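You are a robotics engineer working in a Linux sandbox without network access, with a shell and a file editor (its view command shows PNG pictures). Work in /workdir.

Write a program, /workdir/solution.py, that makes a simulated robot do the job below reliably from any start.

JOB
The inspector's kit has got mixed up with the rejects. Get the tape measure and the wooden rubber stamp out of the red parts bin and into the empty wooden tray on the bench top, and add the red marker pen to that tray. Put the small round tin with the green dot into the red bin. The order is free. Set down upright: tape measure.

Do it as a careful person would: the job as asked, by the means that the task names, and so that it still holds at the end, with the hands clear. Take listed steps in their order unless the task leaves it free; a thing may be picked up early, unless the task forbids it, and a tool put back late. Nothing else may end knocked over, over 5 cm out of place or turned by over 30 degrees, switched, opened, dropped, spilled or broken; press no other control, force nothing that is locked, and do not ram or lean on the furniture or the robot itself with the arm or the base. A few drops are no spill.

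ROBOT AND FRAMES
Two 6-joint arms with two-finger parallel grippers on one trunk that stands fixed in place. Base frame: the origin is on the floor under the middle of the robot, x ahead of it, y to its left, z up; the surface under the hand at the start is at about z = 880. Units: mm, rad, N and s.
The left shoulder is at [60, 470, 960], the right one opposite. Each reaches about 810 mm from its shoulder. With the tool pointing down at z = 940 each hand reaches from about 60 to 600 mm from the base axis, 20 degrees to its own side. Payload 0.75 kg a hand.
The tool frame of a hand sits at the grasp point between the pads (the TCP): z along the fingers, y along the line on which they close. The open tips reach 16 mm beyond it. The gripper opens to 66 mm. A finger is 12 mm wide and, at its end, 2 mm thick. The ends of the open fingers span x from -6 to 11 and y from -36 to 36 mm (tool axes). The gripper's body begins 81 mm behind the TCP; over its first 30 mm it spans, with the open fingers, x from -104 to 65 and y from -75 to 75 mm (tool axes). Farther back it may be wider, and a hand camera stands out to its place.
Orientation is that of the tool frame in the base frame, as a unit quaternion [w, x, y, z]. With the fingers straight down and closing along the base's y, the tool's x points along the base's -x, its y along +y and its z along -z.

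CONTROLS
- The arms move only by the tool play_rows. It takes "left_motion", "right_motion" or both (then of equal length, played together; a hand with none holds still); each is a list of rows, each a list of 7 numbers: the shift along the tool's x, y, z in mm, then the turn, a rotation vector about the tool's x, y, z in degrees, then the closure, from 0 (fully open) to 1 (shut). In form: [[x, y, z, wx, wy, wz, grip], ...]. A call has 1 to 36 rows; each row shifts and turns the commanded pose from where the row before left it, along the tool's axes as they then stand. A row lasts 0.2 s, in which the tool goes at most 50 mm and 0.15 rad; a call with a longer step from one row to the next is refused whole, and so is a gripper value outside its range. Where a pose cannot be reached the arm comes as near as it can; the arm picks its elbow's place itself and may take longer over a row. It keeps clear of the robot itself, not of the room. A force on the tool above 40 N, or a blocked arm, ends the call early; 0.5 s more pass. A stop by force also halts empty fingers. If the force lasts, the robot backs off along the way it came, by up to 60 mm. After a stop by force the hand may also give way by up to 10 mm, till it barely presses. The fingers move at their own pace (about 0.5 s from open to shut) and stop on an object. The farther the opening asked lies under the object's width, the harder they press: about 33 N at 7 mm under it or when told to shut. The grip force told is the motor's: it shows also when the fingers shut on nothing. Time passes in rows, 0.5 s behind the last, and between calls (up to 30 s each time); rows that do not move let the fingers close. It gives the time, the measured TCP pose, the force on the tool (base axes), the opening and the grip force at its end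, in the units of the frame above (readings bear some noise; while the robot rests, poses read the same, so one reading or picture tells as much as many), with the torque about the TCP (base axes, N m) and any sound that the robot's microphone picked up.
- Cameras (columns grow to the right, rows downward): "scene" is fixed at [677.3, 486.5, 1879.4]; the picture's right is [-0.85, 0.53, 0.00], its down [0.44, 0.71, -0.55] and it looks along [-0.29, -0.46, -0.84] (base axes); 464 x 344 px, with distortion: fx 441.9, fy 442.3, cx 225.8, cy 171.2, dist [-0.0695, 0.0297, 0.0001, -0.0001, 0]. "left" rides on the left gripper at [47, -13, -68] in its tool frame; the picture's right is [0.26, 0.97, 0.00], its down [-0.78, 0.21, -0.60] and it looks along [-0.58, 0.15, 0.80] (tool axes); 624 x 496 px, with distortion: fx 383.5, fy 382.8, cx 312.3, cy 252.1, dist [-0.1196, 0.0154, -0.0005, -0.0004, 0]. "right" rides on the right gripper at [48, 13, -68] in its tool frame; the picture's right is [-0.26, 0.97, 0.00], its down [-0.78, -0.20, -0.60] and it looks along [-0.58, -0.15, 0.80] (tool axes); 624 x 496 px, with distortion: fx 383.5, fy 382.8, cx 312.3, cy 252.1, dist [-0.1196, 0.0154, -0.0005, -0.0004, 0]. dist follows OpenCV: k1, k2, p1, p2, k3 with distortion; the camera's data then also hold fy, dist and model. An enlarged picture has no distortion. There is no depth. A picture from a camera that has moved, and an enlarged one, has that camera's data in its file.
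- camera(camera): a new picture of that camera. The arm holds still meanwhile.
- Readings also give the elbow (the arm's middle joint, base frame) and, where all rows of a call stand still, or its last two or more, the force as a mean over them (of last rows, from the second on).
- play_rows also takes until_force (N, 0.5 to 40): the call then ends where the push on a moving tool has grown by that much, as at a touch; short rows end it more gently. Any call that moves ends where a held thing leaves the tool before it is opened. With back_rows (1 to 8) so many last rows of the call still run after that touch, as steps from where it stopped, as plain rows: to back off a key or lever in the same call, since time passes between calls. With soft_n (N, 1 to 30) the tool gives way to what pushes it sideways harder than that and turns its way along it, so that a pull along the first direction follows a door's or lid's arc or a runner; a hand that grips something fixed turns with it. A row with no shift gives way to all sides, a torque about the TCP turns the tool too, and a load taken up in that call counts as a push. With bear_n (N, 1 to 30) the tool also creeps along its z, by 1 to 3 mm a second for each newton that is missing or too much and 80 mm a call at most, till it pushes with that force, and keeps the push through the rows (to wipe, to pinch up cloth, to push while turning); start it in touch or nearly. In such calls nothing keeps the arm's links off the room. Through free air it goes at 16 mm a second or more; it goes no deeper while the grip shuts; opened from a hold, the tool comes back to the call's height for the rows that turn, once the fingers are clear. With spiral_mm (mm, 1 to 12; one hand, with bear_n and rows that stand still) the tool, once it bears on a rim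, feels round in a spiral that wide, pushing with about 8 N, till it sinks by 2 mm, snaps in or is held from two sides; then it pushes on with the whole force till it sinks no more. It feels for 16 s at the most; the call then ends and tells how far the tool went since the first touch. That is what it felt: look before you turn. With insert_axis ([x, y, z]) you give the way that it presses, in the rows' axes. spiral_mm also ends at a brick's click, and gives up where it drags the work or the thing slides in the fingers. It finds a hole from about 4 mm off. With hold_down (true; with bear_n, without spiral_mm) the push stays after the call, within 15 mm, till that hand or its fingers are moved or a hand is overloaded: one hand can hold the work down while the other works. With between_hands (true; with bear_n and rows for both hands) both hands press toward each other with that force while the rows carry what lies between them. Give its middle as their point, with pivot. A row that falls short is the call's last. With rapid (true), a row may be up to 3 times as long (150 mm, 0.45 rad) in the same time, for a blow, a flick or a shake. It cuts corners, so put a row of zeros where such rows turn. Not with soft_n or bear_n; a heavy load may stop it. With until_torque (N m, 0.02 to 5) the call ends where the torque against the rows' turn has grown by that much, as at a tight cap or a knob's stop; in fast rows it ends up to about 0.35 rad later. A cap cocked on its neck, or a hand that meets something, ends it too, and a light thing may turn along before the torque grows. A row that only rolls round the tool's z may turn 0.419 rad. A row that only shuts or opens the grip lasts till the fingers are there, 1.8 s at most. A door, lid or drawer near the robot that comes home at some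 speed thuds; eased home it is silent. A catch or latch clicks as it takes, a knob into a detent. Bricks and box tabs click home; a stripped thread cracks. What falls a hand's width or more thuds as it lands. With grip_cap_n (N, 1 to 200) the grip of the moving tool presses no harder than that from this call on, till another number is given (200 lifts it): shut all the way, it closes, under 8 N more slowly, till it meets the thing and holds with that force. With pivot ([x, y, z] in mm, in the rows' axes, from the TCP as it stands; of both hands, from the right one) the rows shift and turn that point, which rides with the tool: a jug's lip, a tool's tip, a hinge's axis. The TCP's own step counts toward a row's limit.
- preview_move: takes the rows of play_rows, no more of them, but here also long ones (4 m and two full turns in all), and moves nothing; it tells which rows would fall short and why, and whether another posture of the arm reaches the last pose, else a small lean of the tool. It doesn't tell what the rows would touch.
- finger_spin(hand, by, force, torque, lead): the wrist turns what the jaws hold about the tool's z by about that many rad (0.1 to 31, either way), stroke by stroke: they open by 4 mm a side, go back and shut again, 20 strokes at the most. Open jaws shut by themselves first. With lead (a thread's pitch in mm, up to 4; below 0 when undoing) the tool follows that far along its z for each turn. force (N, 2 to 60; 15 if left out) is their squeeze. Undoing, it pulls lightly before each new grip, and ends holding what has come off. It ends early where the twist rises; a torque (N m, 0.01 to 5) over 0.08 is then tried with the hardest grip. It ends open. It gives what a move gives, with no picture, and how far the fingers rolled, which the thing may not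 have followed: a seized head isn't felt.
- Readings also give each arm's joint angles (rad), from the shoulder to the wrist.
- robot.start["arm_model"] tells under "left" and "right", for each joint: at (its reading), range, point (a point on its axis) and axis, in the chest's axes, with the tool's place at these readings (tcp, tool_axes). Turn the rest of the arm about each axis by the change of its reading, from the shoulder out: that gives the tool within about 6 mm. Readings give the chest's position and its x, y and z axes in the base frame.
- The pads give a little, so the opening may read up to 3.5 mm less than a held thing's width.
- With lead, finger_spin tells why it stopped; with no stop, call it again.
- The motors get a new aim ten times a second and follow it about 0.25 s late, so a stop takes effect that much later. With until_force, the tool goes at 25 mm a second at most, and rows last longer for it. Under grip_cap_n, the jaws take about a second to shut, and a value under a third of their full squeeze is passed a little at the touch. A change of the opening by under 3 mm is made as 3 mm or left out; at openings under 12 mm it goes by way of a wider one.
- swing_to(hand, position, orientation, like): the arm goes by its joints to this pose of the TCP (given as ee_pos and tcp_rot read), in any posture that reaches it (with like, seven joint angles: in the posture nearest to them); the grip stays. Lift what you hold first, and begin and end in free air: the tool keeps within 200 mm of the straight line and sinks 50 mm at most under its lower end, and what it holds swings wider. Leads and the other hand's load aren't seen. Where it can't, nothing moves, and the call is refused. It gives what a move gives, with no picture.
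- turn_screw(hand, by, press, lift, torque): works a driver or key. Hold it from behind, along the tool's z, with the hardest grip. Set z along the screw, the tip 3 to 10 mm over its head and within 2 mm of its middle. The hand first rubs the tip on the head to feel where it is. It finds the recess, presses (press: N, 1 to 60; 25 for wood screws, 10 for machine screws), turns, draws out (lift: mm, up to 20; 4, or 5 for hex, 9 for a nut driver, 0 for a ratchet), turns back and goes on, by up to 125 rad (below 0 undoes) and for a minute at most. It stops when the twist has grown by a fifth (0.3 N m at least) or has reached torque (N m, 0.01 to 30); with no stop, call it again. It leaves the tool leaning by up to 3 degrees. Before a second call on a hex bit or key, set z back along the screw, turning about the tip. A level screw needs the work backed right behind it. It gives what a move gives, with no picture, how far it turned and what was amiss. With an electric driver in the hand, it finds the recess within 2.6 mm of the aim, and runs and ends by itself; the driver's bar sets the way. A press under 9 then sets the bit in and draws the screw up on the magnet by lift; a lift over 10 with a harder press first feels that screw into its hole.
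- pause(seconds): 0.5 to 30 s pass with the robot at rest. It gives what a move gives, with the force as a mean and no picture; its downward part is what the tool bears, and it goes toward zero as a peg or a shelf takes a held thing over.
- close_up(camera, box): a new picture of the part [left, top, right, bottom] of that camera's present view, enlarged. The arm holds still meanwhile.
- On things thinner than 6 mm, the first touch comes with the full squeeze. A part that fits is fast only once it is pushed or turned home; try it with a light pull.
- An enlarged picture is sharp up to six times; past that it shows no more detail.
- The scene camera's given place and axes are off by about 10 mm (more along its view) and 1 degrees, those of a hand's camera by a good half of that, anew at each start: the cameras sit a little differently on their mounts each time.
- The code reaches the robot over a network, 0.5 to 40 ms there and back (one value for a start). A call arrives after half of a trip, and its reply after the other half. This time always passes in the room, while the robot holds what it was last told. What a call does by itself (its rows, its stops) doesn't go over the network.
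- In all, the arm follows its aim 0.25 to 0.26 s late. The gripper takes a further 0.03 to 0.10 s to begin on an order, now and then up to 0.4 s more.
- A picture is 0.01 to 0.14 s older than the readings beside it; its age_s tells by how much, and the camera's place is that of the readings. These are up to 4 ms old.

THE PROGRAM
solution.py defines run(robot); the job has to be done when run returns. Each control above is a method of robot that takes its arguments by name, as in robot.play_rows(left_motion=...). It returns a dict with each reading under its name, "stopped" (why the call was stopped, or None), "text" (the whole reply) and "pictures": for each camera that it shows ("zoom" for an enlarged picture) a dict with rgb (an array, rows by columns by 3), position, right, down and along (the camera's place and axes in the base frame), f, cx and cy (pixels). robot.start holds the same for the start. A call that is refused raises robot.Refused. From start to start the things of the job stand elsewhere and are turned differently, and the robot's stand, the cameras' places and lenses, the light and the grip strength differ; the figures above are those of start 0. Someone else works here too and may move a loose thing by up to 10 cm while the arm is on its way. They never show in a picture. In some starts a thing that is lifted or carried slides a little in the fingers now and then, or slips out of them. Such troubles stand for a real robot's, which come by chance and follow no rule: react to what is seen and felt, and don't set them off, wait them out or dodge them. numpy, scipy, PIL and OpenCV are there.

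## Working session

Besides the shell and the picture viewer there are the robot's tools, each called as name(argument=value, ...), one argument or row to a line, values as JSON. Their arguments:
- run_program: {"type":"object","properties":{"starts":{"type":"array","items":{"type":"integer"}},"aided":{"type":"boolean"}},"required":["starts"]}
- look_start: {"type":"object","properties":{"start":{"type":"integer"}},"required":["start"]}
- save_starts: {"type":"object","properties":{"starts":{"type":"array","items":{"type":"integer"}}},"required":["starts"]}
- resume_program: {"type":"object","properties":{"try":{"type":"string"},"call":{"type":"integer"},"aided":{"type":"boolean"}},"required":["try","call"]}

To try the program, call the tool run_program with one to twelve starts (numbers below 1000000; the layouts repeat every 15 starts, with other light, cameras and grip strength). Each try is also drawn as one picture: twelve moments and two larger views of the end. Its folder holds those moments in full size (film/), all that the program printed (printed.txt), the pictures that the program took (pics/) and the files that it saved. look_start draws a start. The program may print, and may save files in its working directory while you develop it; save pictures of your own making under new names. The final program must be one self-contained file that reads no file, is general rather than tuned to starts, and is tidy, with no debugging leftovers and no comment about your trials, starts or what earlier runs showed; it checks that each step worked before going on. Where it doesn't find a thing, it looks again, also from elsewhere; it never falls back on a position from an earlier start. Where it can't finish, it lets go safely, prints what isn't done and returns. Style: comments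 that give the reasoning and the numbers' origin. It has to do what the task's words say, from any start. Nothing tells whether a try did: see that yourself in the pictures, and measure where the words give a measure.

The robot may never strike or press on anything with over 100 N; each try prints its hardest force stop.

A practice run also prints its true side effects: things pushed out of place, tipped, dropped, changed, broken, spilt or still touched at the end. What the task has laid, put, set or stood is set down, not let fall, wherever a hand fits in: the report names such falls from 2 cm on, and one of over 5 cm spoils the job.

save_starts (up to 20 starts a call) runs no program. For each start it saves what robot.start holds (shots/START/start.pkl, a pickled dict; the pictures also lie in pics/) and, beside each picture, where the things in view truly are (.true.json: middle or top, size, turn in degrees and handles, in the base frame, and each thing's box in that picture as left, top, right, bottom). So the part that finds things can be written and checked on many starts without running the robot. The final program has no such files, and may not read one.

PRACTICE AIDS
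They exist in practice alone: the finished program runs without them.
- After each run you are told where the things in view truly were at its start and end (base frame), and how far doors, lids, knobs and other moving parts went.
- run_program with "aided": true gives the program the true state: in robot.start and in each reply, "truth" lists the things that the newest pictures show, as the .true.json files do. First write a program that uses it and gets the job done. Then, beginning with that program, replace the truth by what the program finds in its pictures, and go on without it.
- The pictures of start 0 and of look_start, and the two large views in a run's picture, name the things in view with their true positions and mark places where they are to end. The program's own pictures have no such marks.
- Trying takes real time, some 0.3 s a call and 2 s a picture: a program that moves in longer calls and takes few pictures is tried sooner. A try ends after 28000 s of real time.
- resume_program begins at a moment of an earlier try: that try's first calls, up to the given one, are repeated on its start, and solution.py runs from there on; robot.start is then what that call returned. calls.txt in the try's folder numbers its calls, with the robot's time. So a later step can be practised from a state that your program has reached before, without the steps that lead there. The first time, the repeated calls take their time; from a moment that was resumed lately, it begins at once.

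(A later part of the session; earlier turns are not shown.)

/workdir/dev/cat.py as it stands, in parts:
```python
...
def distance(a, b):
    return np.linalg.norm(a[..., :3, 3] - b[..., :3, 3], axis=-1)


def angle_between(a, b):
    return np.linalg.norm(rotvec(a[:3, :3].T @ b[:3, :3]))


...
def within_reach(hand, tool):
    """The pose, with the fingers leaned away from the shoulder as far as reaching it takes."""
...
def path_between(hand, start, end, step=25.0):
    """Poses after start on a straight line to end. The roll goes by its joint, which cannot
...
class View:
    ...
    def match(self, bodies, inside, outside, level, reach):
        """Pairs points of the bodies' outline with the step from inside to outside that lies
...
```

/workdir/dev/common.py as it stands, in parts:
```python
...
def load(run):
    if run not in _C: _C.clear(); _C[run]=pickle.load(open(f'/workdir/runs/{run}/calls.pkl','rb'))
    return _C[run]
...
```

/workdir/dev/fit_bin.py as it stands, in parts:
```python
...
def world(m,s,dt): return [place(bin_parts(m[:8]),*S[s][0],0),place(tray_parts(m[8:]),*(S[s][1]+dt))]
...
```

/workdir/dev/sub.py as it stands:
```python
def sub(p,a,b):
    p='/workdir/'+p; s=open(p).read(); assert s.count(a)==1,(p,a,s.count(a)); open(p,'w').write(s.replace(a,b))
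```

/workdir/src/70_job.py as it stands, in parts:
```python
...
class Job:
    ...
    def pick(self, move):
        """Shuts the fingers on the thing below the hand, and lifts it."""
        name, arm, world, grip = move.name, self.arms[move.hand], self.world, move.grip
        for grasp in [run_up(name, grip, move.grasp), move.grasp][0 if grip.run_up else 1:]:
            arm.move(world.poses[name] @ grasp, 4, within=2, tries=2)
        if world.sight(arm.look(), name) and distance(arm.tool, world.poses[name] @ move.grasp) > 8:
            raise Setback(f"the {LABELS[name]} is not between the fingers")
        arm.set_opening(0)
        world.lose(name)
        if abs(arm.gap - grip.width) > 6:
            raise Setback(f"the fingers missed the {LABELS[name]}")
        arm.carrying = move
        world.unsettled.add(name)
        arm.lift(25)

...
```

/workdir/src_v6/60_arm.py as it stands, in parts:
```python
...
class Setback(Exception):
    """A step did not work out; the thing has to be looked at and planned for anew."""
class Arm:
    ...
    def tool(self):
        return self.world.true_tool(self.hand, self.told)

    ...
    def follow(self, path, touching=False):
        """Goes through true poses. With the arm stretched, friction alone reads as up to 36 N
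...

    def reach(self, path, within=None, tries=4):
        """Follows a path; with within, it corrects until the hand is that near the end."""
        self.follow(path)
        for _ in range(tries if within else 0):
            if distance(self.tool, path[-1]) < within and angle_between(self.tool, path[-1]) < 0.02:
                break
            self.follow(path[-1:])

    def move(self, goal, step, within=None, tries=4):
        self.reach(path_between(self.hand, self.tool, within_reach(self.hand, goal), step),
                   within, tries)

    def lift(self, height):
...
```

run_program(
  starts=[230,236,237,238,239,240,241,242],
  aided=true,
)

```text
start 230: the program ran to its end; ended at 298 s after 156 calls; force stops 0; side effects: none; picture: runs/036_start230/film.png
truly, at the start (base frame, mm): tape measure middle [430.0, 120.0, 917.0], turned -90.0 degrees; wooden tray top [418.0, -54.0, 884.0], turned 95.0 degrees; rubber stamp middle [515.0, 120.0, 923.0], turned -90.0 degrees; marker pen middle [497.0, -292.0, 889.0], turned -57.0 degrees; green-dot desiccant tin middle [374.0, 389.0, 887.0], turned -42.0 degrees; reject bin top [470.0, 120.0, 884.0], turned -90.0 degrees; reject bin middle [470.0, 120.0, 942.0], turned -90.0 degrees; empty wooden tray middle [418.0, -54.0, 893.0], turned 95.0 degrees; brass cartridge middle [642.0, -510.0, 893.0], turned 3.0 degrees; right bench drawer middle [449.0, -400.0, 752.0], slid to 0.0 (shut 0.0, open 360.0)
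truly, at the end (base frame, mm): tape measure middle [348.0, -27.0, 922.0], turned -176.0 degrees; wooden tray top [418.0, -54.0, 884.0], turned 95.0 degrees; rubber stamp middle [431.0, -25.0, 928.0], turned 169.0 degrees; marker pen middle [429.0, -76.0, 898.0], turned 6.0 degrees; green-dot desiccant tin middle [466.0, 93.0, 891.0], turned -54.0 degrees; reject bin top [470.0, 120.0, 884.0], turned -90.0 degrees; bench scale tare button middle [611.0, 420.0, 944.0], slid to -0.0 (shut 0.0, open 2.0); brass cartridge middle [642.0, -510.0, 893.0], turned 3.0 degrees; reject bin middle [470.0, 120.0, 942.0], turned -90.0 degrees; right bench drawer middle [449.0, -400.0, 752.0], slid to 0.0 (shut 0.0, open 360.0); left bench drawer middle [449.0, 500.0, 752.0], slid to 0.0 (shut 0.0, open 360.0); brass cartridge middle [664.0, -510.0, 893.0], turned 3.0 degrees; brass cartridge middle [642.0, -250.0, 897.0], turned 3.0 degrees; brass cartridge middle [685.0, -510.0, 893.0], turned 3.0 degrees
truly, parts that move: right bench drawer slides from 0 (shut) to 360 (open) mm: 0 at the start, 0 to 0 on the way, 0 at the end; bench scale tare button slides from 0 (shut) to 2 (open) mm: -0 at the start, -0 to -0 on the way, -0 at the end; left bench drawer slides from 0 (shut) to 360 (open) mm: 0 at the start, 0 to 0 on the way, 0 at the end
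the tin is not where it was
the tin lies otherwise than planned for

start 236: the program ran to its end; ended at 415 s after 231 calls; force stops 5, the hardest at 43 N; side effects: none; picture: runs/036_start236/film.png
truly, at the start (base frame, mm): tape measure middle [380.0, 70.0, 917.0], turned -90.0 degrees; wooden tray top [351.0, -192.0, 884.0], turned 146.0 degrees; rubber stamp middle [465.0, 70.0, 923.0], turned -90.0 degrees; marker pen middle [457.0, -427.0, 889.0], turned 97.0 degrees; green-dot desiccant tin middle [446.0, 283.0, 887.0], turned -27.0 degrees; reject bin top [420.0, 70.0, 884.0], turned -90.0 degrees; empty wooden tray middle [351.0, -192.0, 893.0], turned 146.0 degrees; bench scale tare button middle [561.0, 370.0, 944.0], slid to -0.0 (shut 0.0, open 2.0); reject bin middle [420.0, 70.0, 942.0], turned -90.0 degrees; metal frame middle [700.0, -300.0, 1045.0], turned -90.0 degrees; brass cartridge middle [592.0, -300.0, 897.0], turned 3.0 degrees; brass cartridge middle [614.0, -300.0, 897.0], turned 3.0 degrees; left bench drawer middle [399.0, 450.0, 752.0], slid to 0.0 (shut 0.0, open 360.0)
truly, at the end (base frame, mm): tape measure middle [362.0, -135.0, 922.0], turned -124.0 degrees; wooden tray top [351.0, -192.0, 884.0], turned 146.0 degrees; rubber stamp middle [309.0, -197.0, 928.0], turned -125.0 degrees; marker pen middle [367.0, -211.0, 897.0], turned 56.0 degrees; green-dot desiccant tin middle [428.0, 44.0, 891.0], turned -75.0 degrees; reject bin top [420.0, 70.0, 884.0], turned -90.0 degrees; bench scale tare button middle [561.0, 370.0, 944.0], slid to -0.0 (shut 0.0, open 2.0); empty wooden tray middle [351.0, -192.0, 893.0], turned 146.0 degrees; brass cartridge middle [592.0, -300.0, 897.0], turned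 3.0 degrees; brass cartridge middle [592.0, -560.0, 893.0], turned 3.0 degrees; brass cartridge middle [614.0, -560.0, 893.0], turned 3.0 degrees; left bench drawer middle [399.0, 450.0, 752.0], slid to 0.0 (shut 0.0, open 360.0); right bench drawer middle [399.0, -450.0, 752.0], slid to 0.0 (shut 0.0, open 360.0); metal frame middle [700.0, -300.0, 1045.0], turned -90.0 degrees; brass cartridge middle [614.0, -300.0, 897.0], turned 3.0 degrees; brass cartridge middle [635.0, -300.0, 897.0], turned 3.0 degrees
truly, parts that move: bench scale tare button slides from 0 (shut) to 2 (open) mm: -0 at the start, -0 to -0 on the way, -0 at the end; left bench drawer slides from 0 (shut) to 360 (open) mm: 0 at the start, 0 to 0 on the way, 0 at the end; right bench drawer slides from 0 (shut) to 360 (open) mm: 0 at the start, 0 to 0 on the way, 0 at the end
stopped in row 2 (right hand): the force on the tool passed its limit at 43 N (the readings are from after the stop); the commanded pose is now the measured one
the marker pen is not where it was

start 237: the program ran to its end; ended at 323 s after 166 calls; force stops 0; side effects: none; picture: runs/036_start237/film.png
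truly, at the start (base frame, mm): tape measure middle [380.0, 70.0, 917.0], turned -90.0 degrees; wooden tray top [405.0, -110.0, 884.0], turned 92.0 degrees; rubber stamp middle [465.0, 70.0, 923.0], turned -90.0 degrees; marker pen middle [299.0, -297.0, 889.0], turned -109.0 degrees; green-dot desiccant tin middle [438.0, 367.0, 887.0], turned 128.0 degrees; bench scale tare button middle [561.0, 370.0, 944.0], slid to -0.0 (shut 0.0, open 2.0); brass cartridge middle [592.0, -560.0, 893.0], turned 3.0 degrees; brass cartridge middle [614.0, -560.0, 893.0], turned 3.0 degrees; right bench drawer middle [399.0, -450.0, 752.0], slid to 0.0 (shut 0.0, open 360.0); left bench drawer middle [399.0, 450.0, 752.0], slid to 0.0 (shut 0.0, open 360.0); brass cartridge middle [592.0, -300.0, 897.0], turned 3.0 degrees; metal frame middle [700.0, -300.0, 1045.0], turned -90.0 degrees; brass cartridge middle [635.0, -560.0, 893.0], turned 3.0 degrees; lot card middle [600.0, 640.0, 881.0], turned -90.0 degrees; brass cartridge middle [657.0, -560.0, 893.0], turned 3.0 degrees; brass cartridge middle [614.0, -300.0, 897.0], turned 3.0 degrees
truly, at the end (base frame, mm): tape measure middle [340.0, -88.0, 922.0], turned 2.0 degrees; wooden tray top [405.0, -111.0, 884.0], turned 92.0 degrees; rubber stamp middle [421.0, -86.0, 928.0], turned -179.0 degrees; marker pen middle [399.0, -132.0, 898.0], turned -178.0 degrees; green-dot desiccant tin middle [427.0, 48.0, 891.0], turned 83.0 degrees; reject bin top [420.0, 70.0, 884.0], turned -90.0 degrees; bench scale tare button middle [561.0, 370.0, 944.0], slid to -0.0 (shut 0.0, open 2.0); brass cartridge middle [592.0, -300.0, 897.0], turned 3.0 degrees; brass cartridge middle [592.0, -560.0, 893.0], turned 3.0 degrees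; brass cartridge middle [614.0, -560.0, 893.0], turned 3.0 degrees; left bench drawer middle [399.0, 450.0, 752.0], slid to 0.0 (shut 0.0, open 360.0); right bench drawer middle [399.0, -450.0, 752.0], slid to 0.0 (shut 0.0, open 360.0); metal frame middle [700.0, -300.0, 1045.0], turned -90.0 degrees; brass cartridge middle [614.0, -300.0, 897.0], turned 3.0 degrees; brass cartridge middle [635.0, -300.0, 897.0], turned 3.0 degrees; brass cartridge middle [635.0, -560.0, 893.0], turned 3.0 degrees
truly, parts that move: bench scale tare button slides from 0 (shut) to 2 (open) mm: -0 at the start, -0 to -0 on the way, -0 at the end; right bench drawer slides from 0 (shut) to 360 (open) mm: 0 at the start, 0 to 0 on the way, 0 at the end; left bench drawer slides from 0 (shut) to 360 (open) mm: 0 at the start, 0 to 0 on the way, 0 at the end

start 238: the program ran to its end; ended at 375 s after 200 calls; force stops 0; side effects: none; picture: runs/036_start238/film.png
truly, at the start (base frame, mm): tape measure middle [380.0, 120.0, 917.0], turned -90.0 degrees; wooden tray top [389.0, -76.0, 884.0], turned 84.0 degrees; rubber stamp middle [465.0, 120.0, 923.0], turned -90.0 degrees; marker pen middle [416.0, -222.0, 889.0], turned -26.0 degrees; green-dot desiccant tin middle [471.0, 260.0, 887.0], turned -11.0 degrees; bench scale tare button middle [561.0, 420.0, 944.0], slid to -0.0 (shut 0.0, open 2.0); brass cartridge middle [592.0, -510.0, 893.0], turned 3.0 degrees; brass cartridge middle [614.0, -510.0, 893.0], turned 3.0 degrees; left bench drawer middle [399.0, 500.0, 752.0], slid to 0.0 (shut 0.0, open 360.0); right bench drawer middle [399.0, -400.0, 752.0], slid to 0.0 (shut 0.0, open 360.0); brass cartridge middle [635.0, -510.0, 893.0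], turned 3.0 degrees; brass cartridge middle [592.0, -250.0, 897.0], turned 3.0 degrees; reject bin middle [420.0, 120.0, 942.0], turned -90.0 degrees; brass cartridge middle [657.0, -510.0, 893.0], turned 3.0 degrees
truly, at the end (base frame, mm): tape measure middle [410.0, -54.0, 922.0], turned -4.0 degrees; wooden tray top [389.0, -76.0, 884.0], turned 84.0 degrees; rubber stamp middle [326.0, -39.0, 928.0], turned 177.0 degrees; marker pen middle [381.0, -99.0, 898.0], turned -4.0 degrees; green-dot desiccant tin middle [426.0, 103.0, 891.0], turned -101.0 degrees; reject bin top [420.0, 120.0, 884.0], turned -90.0 degrees; bench scale tare button middle [561.0, 420.0, 944.0], slid to -0.0 (shut 0.0, open 2.0); brass cartridge middle [592.0, -510.0, 893.0], turned 3.0 degrees; brass cartridge middle [614.0, -510.0, 893.0], turned 3.0 degrees; reject bin middle [420.0, 120.0, 942.0], turned -90.0 degrees; left bench drawer middle [399.0, 500.0, 752.0], slid to 0.0 (shut 0.0, open 360.0); right bench drawer middle [399.0, -400.0, 752.0], slid to 0.0 (shut 0.0, open 360.0); brass cartridge middle [592.0, -250.0, 897.0], turned 3.0 degrees; brass cartridge middle [635.0, -510.0, 893.0], turned 3.0 degrees; brass cartridge middle [657.0, -510.0, 893.0], turned 3.0 degrees; metal frame middle [700.0, -250.0, 1045.0], turned -90.0 degrees
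truly, parts that move: bench scale tare button slides from 0 (shut) to 2 (open) mm: -0 at the start, -0 to -0 on the way, -0 at the end; left bench drawer slides from 0 (shut) to 360 (open) mm: 0 at the start, 0 to 0 on the way, 0 at the end; right bench drawer slides from 0 (shut) to 360 (open) mm: 0 at the start, 0 to 0 on the way, 0 at the end; can lid turns from 0 (shut) to 103 (open) degrees: 103 at the start, 103 to 103 on the way, 103 at the end
the marker pen is not between the fingers
the marker pen is not where it was
the tin is not where it was

start 239: the program ran to its end; ended at 448 s after 245 calls; force stops 0; side effects: none; picture: runs/036_start239/film.png
truly, at the start (base frame, mm): tape measure middle [380.0, 70.0, 917.0], turned -90.0 degrees; wooden tray top [377.0, -188.0, 884.0], turned -68.0 degrees; rubber stamp middle [465.0, 70.0, 923.0], turned -90.0 degrees; marker pen middle [314.0, -380.0, 889.0], turned 32.0 degrees; green-dot desiccant tin middle [343.0, 364.0, 887.0], turned -27.0 degrees; reject bin top [420.0, 70.0, 884.0], turned -90.0 degrees; empty wooden tray middle [377.0, -188.0, 893.0], turned -68.0 degrees; reject bin middle [420.0, 70.0, 942.0], turned -90.0 degrees; bench scale tare button middle [561.0, 370.0, 944.0], slid to -0.0 (shut 0.0, open 2.0); left bench drawer middle [399.0, 450.0, 752.0], slid to 0.0 (shut 0.0, open 360.0)
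truly, at the end (base frame, mm): tape measure middle [406.0, -148.0, 922.0], turned 7.0 degrees; wooden tray top [377.0, -187.0, 884.0], turned -68.0 degrees; rubber stamp middle [313.0, -199.0, 928.0], turned -158.0 degrees; marker pen middle [394.0, -208.0, 898.0], turned 22.0 degrees; green-dot desiccant tin middle [426.0, 47.0, 891.0], turned -14.0 degrees; reject bin top [420.0, 70.0, 884.0], turned -90.0 degrees; bench scale tare button middle [561.0, 370.0, 944.0], slid to -0.0 (shut 0.0, open 2.0); empty wooden tray middle [377.0, -187.0, 893.0], turned -68.0 degrees; brass cartridge middle [592.0, -560.0, 893.0], turned 3.0 degrees; brass cartridge middle [592.0, -300.0, 897.0], turned 3.0 degrees; brass cartridge middle [614.0, -560.0, 893.0], turned 3.0 degrees; right bench drawer middle [399.0, -450.0, 752.0], slid to 0.0 (shut 0.0, open 360.0); left bench drawer middle [399.0, 450.0, 752.0], slid to 0.0 (shut 0.0, open 360.0); metal frame middle [700.0, -300.0, 1045.0], turned -90.0 degrees; brass cartridge middle [614.0, -300.0, 897.0], turned 3.0 degrees; brass cartridge middle [635.0, -560.0, 893.0], turned 3.0 degrees
truly, parts that move: bench scale tare button slides from 0 (shut) to 2 (open) mm: -0 at the start, -0 to -0 on the way, -0 at the end; left bench drawer slides from 0 (shut) to 360 (open) mm: 0 at the start, 0 to 0 on the way, 0 at the end; right bench drawer slides from 0 (shut) to 360 (open) mm: 0 at the start, 0 to 0 on the way, 0 at the end; can lid turns from 0 (shut) to 103 (open) degrees: 103 at the start, 103 to 103 on the way, 103 at the end

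start 240: the program ran to its end; ended at 358 s after 178 calls; force stops 0; side effects: none; picture: runs/036_start240/film.png
truly, at the start (base frame, mm): tape measure middle [380.0, 70.0, 917.0], turned -90.0 degrees; wooden tray top [449.0, -99.0, 884.0], turned 91.0 degrees; rubber stamp middle [465.0, 70.0, 923.0], turned -90.0 degrees; marker pen middle [453.0, -427.0, 889.0], turned 83.0 degrees; green-dot desiccant tin middle [296.0, 277.0, 887.0], turned -125.0 degrees; empty wooden tray middle [449.0, -99.0, 893.0], turned 91.0 degrees; bench scale tare button middle [561.0, 370.0, 944.0], slid to -0.0 (shut 0.0, open 2.0); reject bin middle [420.0, 70.0, 942.0], turned -90.0 degrees; metal frame middle [700.0, -300.0, 1045.0], turned -90.0 degrees; brass cartridge middle [592.0, -300.0, 897.0], turned 3.0 degrees; brass cartridge middle [614.0, -300.0, 897.0], turned 3.0 degrees; left bench drawer middle [399.0, 450.0, 752.0], slid to 0.0 (shut 0.0, open 360.0)
truly, at the end (base frame, mm): tape measure middle [456.0, -73.0, 922.0], turned -165.0 degrees; wooden tray top [449.0, -99.0, 884.0], turned 91.0 degrees; rubber stamp middle [371.0, -85.0, 928.0], turned -179.0 degrees; marker pen middle [466.0, -123.0, 898.0], turned 0.0 degrees; green-dot desiccant tin middle [430.0, 46.0, 891.0], turned -100.0 degrees; reject bin top [423.0, 70.0, 884.0], turned -90.0 degrees; bench scale tare button middle [561.0, 370.0, 944.0], slid to -0.0 (shut 0.0, open 2.0); brass cartridge middle [592.0, -300.0, 897.0], turned 3.0 degrees; brass cartridge middle [592.0, -560.0, 893.0], turned 3.0 degrees; brass cartridge middle [614.0, -560.0, 893.0], turned 3.0 degrees; left bench drawer middle [399.0, 450.0, 752.0], slid to 0.0 (shut 0.0, open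 360.0); metal frame middle [700.0, -300.0, 1045.0], turned -90.0 degrees; right bench drawer middle [399.0, -450.0, 752.0], slid to 0.0 (shut 0.0, open 360.0); brass cartridge middle [614.0, -300.0, 897.0], turned 3.0 degrees; brass cartridge middle [635.0, -300.0, 897.0], turned 3.0 degrees; brass cartridge middle [635.0, -560.0, 893.0], turned 3.0 degrees
truly, parts that move: bench scale tare button slides from 0 (shut) to 2 (open) mm: -0 at the start, -0 to -0 on the way, -0 at the end; left bench drawer slides from 0 (shut) to 360 (open) mm: 0 at the start, 0 to 0 on the way, 0 at the end; right bench drawer slides from 0 (shut) to 360 (open) mm: 0 at the start, 0 to 0 on the way, 0 at the end

start 241: the program ran to its end; ended at 313 s after 182 calls; force stops 2, the hardest at 40 N; side effects: none; picture: runs/036_start241/film.png
truly, at the start (base frame, mm): tape measure middle [430.0, 120.0, 917.0], turned -90.0 degrees; wooden tray top [399.0, -90.0, 884.0], turned 89.0 degrees; rubber stamp middle [515.0, 120.0, 923.0], turned -90.0 degrees; marker pen middle [409.0, -300.0, 889.0], turned 69.0 degrees; green-dot desiccant tin middle [434.0, 305.0, 887.0], turned -132.0 degrees; reject bin top [470.0, 120.0, 884.0], turned -90.0 degrees; reject bin middle [470.0, 120.0, 942.0], turned -90.0 degrees; empty wooden tray middle [399.0, -90.0, 893.0], turned 89.0 degrees; brass cartridge middle [642.0, -510.0, 893.0], turned 3.0 degrees; right bench drawer middle [449.0, -400.0, 752.0], slid to 0.0 (shut 0.0, open 360.0); brass cartridge middle [664.0, -510.0, 893.0], turned 3.0 degrees
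truly, at the end (base frame, mm): tape measure middle [418.0, -69.0, 922.0], turned -16.0 degrees; wooden tray top [398.0, -89.0, 884.0], turned 88.0 degrees; rubber stamp middle [334.0, -55.0, 928.0], turned -177.0 degrees; marker pen middle [407.0, -114.0, 898.0], turned -1.0 degrees; green-dot desiccant tin middle [478.0, 94.0, 891.0], turned -177.0 degrees; reject bin top [470.0, 120.0, 884.0], turned -90.0 degrees; bench scale tare button middle [611.0, 420.0, 944.0], slid to -0.0 (shut 0.0, open 2.0); reject bin middle [470.0, 120.0, 942.0], turned -90.0 degrees; right bench drawer middle [449.0, -400.0, 752.0], slid to 0.0 (shut 0.0, open 360.0); brass cartridge middle [642.0, -510.0, 893.0], turned 3.0 degrees; left bench drawer middle [449.0, 500.0, 752.0], slid to 0.0 (shut 0.0, open 360.0); brass cartridge middle [664.0, -510.0, 893.0], turned 3.0 degrees; brass cartridge middle [642.0, -250.0, 897.0], turned 3.0 degrees
truly, parts that move: right bench drawer slides from 0 (shut) to 360 (open) mm: 0 at the start, 0 to 0 on the way, 0 at the end; left bench drawer slides from 0 (shut) to 360 (open) mm: 0 at the start, 0 to 0 on the way, 0 at the end; bench scale tare button slides from 0 (shut) to 2 (open) mm: -0 at the start, -0 to -0 on the way, -0 at the end

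start 242: the program ran to its end; ended at 332 s after 192 calls; force stops 2, the hardest at 40 N; side effects: none; picture: runs/036_start242/film.png
truly, at the start (base frame, mm): tape measure middle [380.0, 120.0, 917.0], turned -90.0 degrees; wooden tray top [395.0, -69.0, 884.0], turned 76.0 degrees; rubber stamp middle [465.0, 120.0, 923.0], turned -90.0 degrees; marker pen middle [305.0, -327.0, 889.0], turned -4.0 degrees; green-dot desiccant tin middle [329.0, 369.0, 887.0], turned -78.0 degrees; reject bin middle [420.0, 120.0, 942.0], turned -90.0 degrees; brass cartridge middle [592.0, -510.0, 893.0], turned 3.0 degrees; empty wooden tray middle [395.0, -69.0, 893.0], turned 76.0 degrees; brass cartridge middle [614.0, -510.0, 893.0], turned 3.0 degrees; right bench drawer middle [399.0, -400.0, 752.0], slid to 0.0 (shut 0.0, open 360.0); bench scale tare button middle [561.0, 420.0, 944.0], slid to -0.0 (shut 0.0, open 2.0); brass cartridge middle [635.0, -510.0, 893.0], turned 3.0 degrees; brass cartridge middle [592.0, -250.0, 897.0], turned 3.0 degrees; brass cartridge middle [657.0, -510.0, 893.0], turned 3.0 degrees
truly, at the end (base frame, mm): tape measure middle [466.0, -60.0, 922.0], turned -13.0 degrees; wooden tray top [395.0, -69.0, 884.0], turned 76.0 degrees; rubber stamp middle [376.0, -29.0, 928.0], turned 167.0 degrees; marker pen middle [388.0, -91.0, 898.0], turned -14.0 degrees; green-dot desiccant tin middle [428.0, 136.0, 891.0], turned -123.0 degrees; reject bin top [420.0, 120.0, 884.0], turned -90.0 degrees; bench scale tare button middle [561.0, 420.0, 944.0], slid to -0.0 (shut 0.0, open 2.0); brass cartridge middle [592.0, -510.0, 893.0], turned 3.0 degrees; brass cartridge middle [614.0, -510.0, 893.0], turned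 3.0 degrees; reject bin middle [420.0, 120.0, 942.0], turned -90.0 degrees; left bench drawer middle [399.0, 500.0, 752.0], slid to 0.0 (shut 0.0, open 360.0); brass cartridge middle [592.0, -250.0, 897.0], turned 3.0 degrees; brass cartridge middle [635.0, -510.0, 893.0], turned 3.0 degrees; right bench drawer middle [399.0, -400.0, 752.0], slid to 0.0 (shut 0.0, open 360.0); metal frame middle [700.0, -250.0, 1045.0], turned -90.0 degrees; brass cartridge middle [657.0, -510.0, 893.0], turned 3.0 degrees
truly, parts that move: right bench drawer slides from 0 (shut) to 360 (open) mm: 0 at the start, 0 to 0 on the way, 0 at the end; bench scale tare button slides from 0 (shut) to 2 (open) mm: -0 at the start, -0 to -0 on the way, -0 at the end; left bench drawer slides from 0 (shut) to 360 (open) mm: 0 at the start, 0 to 0 on the way, 0 at the end
```

```bash
cd /workdir && n=$(grep "SETBACK" runs/036_start236/trace.txt | head -1 | sed 's/\[\([0-9]*\)\].*/\1/'); cut -c1-170 runs/036_start236/trace.txt | awk -F'[][]' -v n=$n '$2>=n-9 && $2<=n+8'
```

```text
[14] move right [ 267.3 -211.3 1135. ] yaw0 lean0 side0 err [-1.   0.6  0.7] 0.4deg calls 1 gap 66.1 F [ 8. 11.  9.]
[15] look right [ 267.4 -209.4 1132.6] yaw0 lean-1 side0 gap 66.1 n=1 med=0.00 bin [418.8  70.7] -0 tray [ 349.4 -191.4] 56
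[15]    sight pen [ 455.  -428.5  889. ] 97 tilt 0 q1.86 s0.50 
[15] === PICK pen right cost 1 z8 spot [ 372.6 -200.   889. ]
[16] move right [ 454.2 -421.5 1132.6] yaw97 lean0 side0 err [ 0.9 -1.4 -2.6] 0.6deg calls 1 gap 66.1 F [-16.  -2. -12.]
[17] move right [ 454.2 -421.5  954. ] yaw97 lean0 side0 err [1.1 1.8 2. ] 0.3deg calls 1 gap 66.1 F [2. 0. 7.]
[18] look right [ 455.7 -420.5  956.3] yaw97 lean-0 side0 gap 66.1 n=1 med=0.00 bin [417.9  70.4] -0 tray [ 348.  -191.7] 55
[18]    sight pen [ 452.8 -428.6  889. ] 95 tilt 0 q1.56 s0.47 
[19] opening right 44.0 -> 44.1 0.1
[20]    TRUTH pen [480.0, -378.0, 889.0] 95.0 0 880.0
[20] move right [ 452.2 -421.6  913. ] yaw95 lean0 side0 err [-0.2 -0.2 -0.5] 0.5deg calls 1 gap 44.1 F [ 1. -1.  5.]
[21]    TRUTH pen [483.0, -377.0, 888.0] 95.0 19 876.0
[22]    TRUTH pen [483.0, -377.0, 888.0] 95.0 18 877.0
[23] STOPPED stopped in row 2 (right hand): the force on the tool passed its limit at 43 N (the readings are from after the
[23]    TRUTH pen [483.0, -377.0, 889.0] 95.0 20 876.0
[23] SETBACK reach stopped in row 2 (right hand): the force on the tool passed its limit at 43 N (the readings are from after the stop); the commanded pose is now the mea
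[24]    TRUTH pen [487.0, -377.0, 888.0] 95.0 47 874.0
[24] opening right 60.1 -> 60.0 0.1
[25]    TRUTH pen [483.0, -377.0, 889.0] 95.0 18 877.0
[25] move right [ 457.3 -420.7  975.6] yaw95 lean-0 side-2 err [ -7.3  -1.  -22.2] 4.2deg calls 1 gap 60.0 F [ 0.  1. -8.]
[26] opening right 66.0 -> 65.7 0.0
[26] === PICK pen right cost 1 z8 spot [ 364.4 -210.3  889. ]
[29] move right [ 452.6 -426.6  954.7] yaw-85 lean15 side0 err [-0.7  0.3 -2. ] 0.4deg calls 3 gap 65.7 F [ 2.  0. -6.]
[30] look right [ 451.9 -426.3  952.6] yaw-85 lean15 side-0 gap 65.7 n=1 med=0.00 bin [417.9  70.4] -0 tray [ 348.  -191.7] 55
[30] SETBACK home_in the marker pen is not where it was
[31] move right [ 451.9 -426.3 1135. ] yaw-85 lean15 side-0 err [0.5 0.7 0.5] 0.2deg calls 1 gap 65.7 F [-15.  -5. -11.]
```

```bash
cd /workdir/dev && cat > t63.py <<'EOF'
import re,glob,pickle,numpy as np
out=[]
for d in sorted(glob.glob('/workdir/runs/0[123]*')):
    if d[14:17]<'016' or not glob.glob(d+'/trace.txt'): continue
    L=open(d+'/trace.txt').read().splitlines()
    try: C=[c for c in pickle.load(open(d+'/calls.pkl','rb')) if c[0]!='world']
    except Exception: continue
    name=None; stage=0
    for l in L:
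        if '=== PICK' in l: name=l.split()[3]; stage=0
        elif '===' in l or 'SETBACK' in l: name=None
        elif name and ' opening ' in l and stage==0: stage=1
        elif name and ' move ' in l and stage==1: stage=2
        elif name and ' move ' in l and stage==2:
            m=re.match(r'\[(\d+)\] move (\w+) .*err \[(.*?)\].*calls (\d+)',l); n,h,k=int(m[1]),m[2],int(m[4]); e=np.array(m[3].split(),float)
            z=lambda i:C[i-1][2][h+'_ee_pos'][2]
            out.append((round(z(n-k+1)-z(n)+e[2],1),e[2],k,name,d[14:],n)); stage=3
A=np.array([o[0] for o in out]); print(len(A),np.percentile(A,(0,1,50,90,99,100)))
for o in sorted(out)[::-1][:9]: print(o)
C=[c for c in pickle.load(open('/workdir/runs/036_start236/calls.pkl','rb')) if c[0]!='world']
for i in range(20,24): print(i,C[i-1][2]['right_ee_pos'],C[i-1][2]['right_contact_force'])
EOF
python3 t63.py
```

```text
302 [ -1.3    -1.3     0.4    12.6    18.995 144.1  ]
(np.float64(144.1), np.float64(-2.3), 2, 'tape', '033_start227', 35)
(np.float64(139.6), np.float64(-2.6), 2, 'tape', '033_start227', 58)
(np.float64(21.2), np.float64(6.6), 3, 'tape', '016_start42', 109)
(np.float64(19.0), np.float64(-0.5), 3, 'tape', '027_start225', 95)
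(np.float64(18.5), np.float64(2.2), 3, 'tape', '035_start235', 55)
(np.float64(17.9), np.float64(1.2), 2, 'pen', '016_start41', 23)
(np.float64(17.7), np.float64(-1.2), 3, 'stamp', '016_start11', 54)
(np.float64(17.0), np.float64(-0.3), 3, 'tape', '016_start38', 56)
(np.float64(16.9), np.float64(1.2), 2, 'stamp', '018_start49', 54)
20 [459.0, -419.3, 955.5] [3.8, -0.3, 5.4]
21 [455.8, -420.1, 913.9] [1.4, -0.7, 5.4]
22 [461.3, -418.7, 911.8] [2.6, -0.3, 18.9]
23 [461.2, -418.7, 911.3] [6.6, 0.3, 29.0]
```

```bash
cd /workdir/dev && sed -i 's/z=lambda i:C\[i-1\]/z=lambda i:C[i]/; /^C=\[c for c in pickle.load(open(.\/workdir\/runs\/036/,$d' t63.py && python3 t63.py
```

```text
302 [-4.1   -2.398  0.3    2.2    4.698  6.2  ]
(np.float64(6.2), np.float64(-1.0), 2, 'stamp', '027_start226', 131)
(np.float64(5.5), np.float64(-1.7), 3, 'tape', '018_start115', 51)
(np.float64(5.1), np.float64(-1.6), 2, 'stamp', '036_start240', 114)
(np.float64(4.7), np.float64(-1.6), 2, 'stamp', '018_start46', 125)
(np.float64(4.5), np.float64(-1.2), 2, 'stamp', '035_start230', 162)
(np.float64(4.0), np.float64(2.2), 3, 'tape', '035_start235', 55)
(np.float64(4.0), np.float64(-0.7), 3, 'stamp', '026_start215', 87)
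(np.float64(3.9), np.float64(-2.6), 2, 'tape', '033_start227', 58)
(np.float64(3.7), np.float64(0.2), 2, 'stamp', '036_start236', 106)
```

```bash
cd /workdir && PYTHONPATH=dev python3 - <<'EOF'
from sub import sub
sub('src/60_arm.py','''    def reach(self, path, within=None, tries=4):
        """Follows a path; with within, it corrects until the hand is that near the end."""
        self.follow(path)
        for _ in range(tries if within else 0):
            if distance(self.tool, path[-1]) < within and angle_between(self.tool, path[-1]) < 0.02:
                break
            self.follow(path[-1:])

    def move(self, goal, step, within=None, tries=4):
        self.reach(path_between(self.hand, self.tool, within_reach(self.hand, goal), step),
                   within, tries)
''','''    def reach(self, path, within=None, tries=4, blocked=np.inf):
        """Follows a path; with within, it corrects until the hand is that near the end. A hand
        that ends more than blocked too high stands on something, and is not pushed on."""
        self.follow(path)
        if self.tool[2, 3] - path[-1][2, 3] > blocked:
            raise Setback("the fingers came down on something")
        for _ in range(tries if within else 0):
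            if distance(self.tool, path[-1]) < within and angle_between(self.tool, path[-1]) < 0.02:
                break
            self.follow(path[-1:])

    def move(self, goal, step, **limits):
        self.reach(path_between(self.hand, self.tool, within_reach(self.hand, goal), step), **limits)
''')
sub('src/70_job.py','''            arm.move(world.poses[name] @ grasp, 4, within=2, tries=2)
''','''            # Friction alone leaves the hand up to 6 mm short.
            arm.move(world.poses[name] @ grasp, 4, within=2, tries=2, blocked=8)
''')
sub('src/60_arm.py','''        self.reach(path_between(self.hand, self.tool, within_reach(self.hand, goal), step), **limits)
''','''        path = path_between(self.hand, self.tool, within_reach(self.hand, goal), step)
        self.reach(path, **limits)
''')
EOF
grep -n "\.move(" src/*.py; awk 'length>100{print FILENAME": "FNR}' src/*.py; grep -n "'reach'" dev/trace.py | cut -c1-300; ./mk.sh
```

```text
src/70_job.py:98:            arm.move(hover, 10, within=3)
src/70_job.py:117:            arm.move(world.poses[name] @ grasp, 4, within=2, tries=2, blocked=8)
src/70_job.py:177:            arm.move(arm.tool @ inv(move.grasp) @ run_up(move.name, move.grip, move.grasp), 4)
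67:_wrap(Arm,'reach',lambda s,*a,**k:_state.update(m=_state['n']),lambda s,r,p,*a,**k:_say('move',s.hand,_desc(p[-1]),'err',(s.tool[:3,3]-p[-1][:3,3]).round(1),f"{np.degrees(angle_between(s.tool,p[-1])):.1f}deg calls {_state['n']-_state['m']} gap {s.gap} F",np.round(s.readings[s.hand+'_contact_force
1863 solution.py
```

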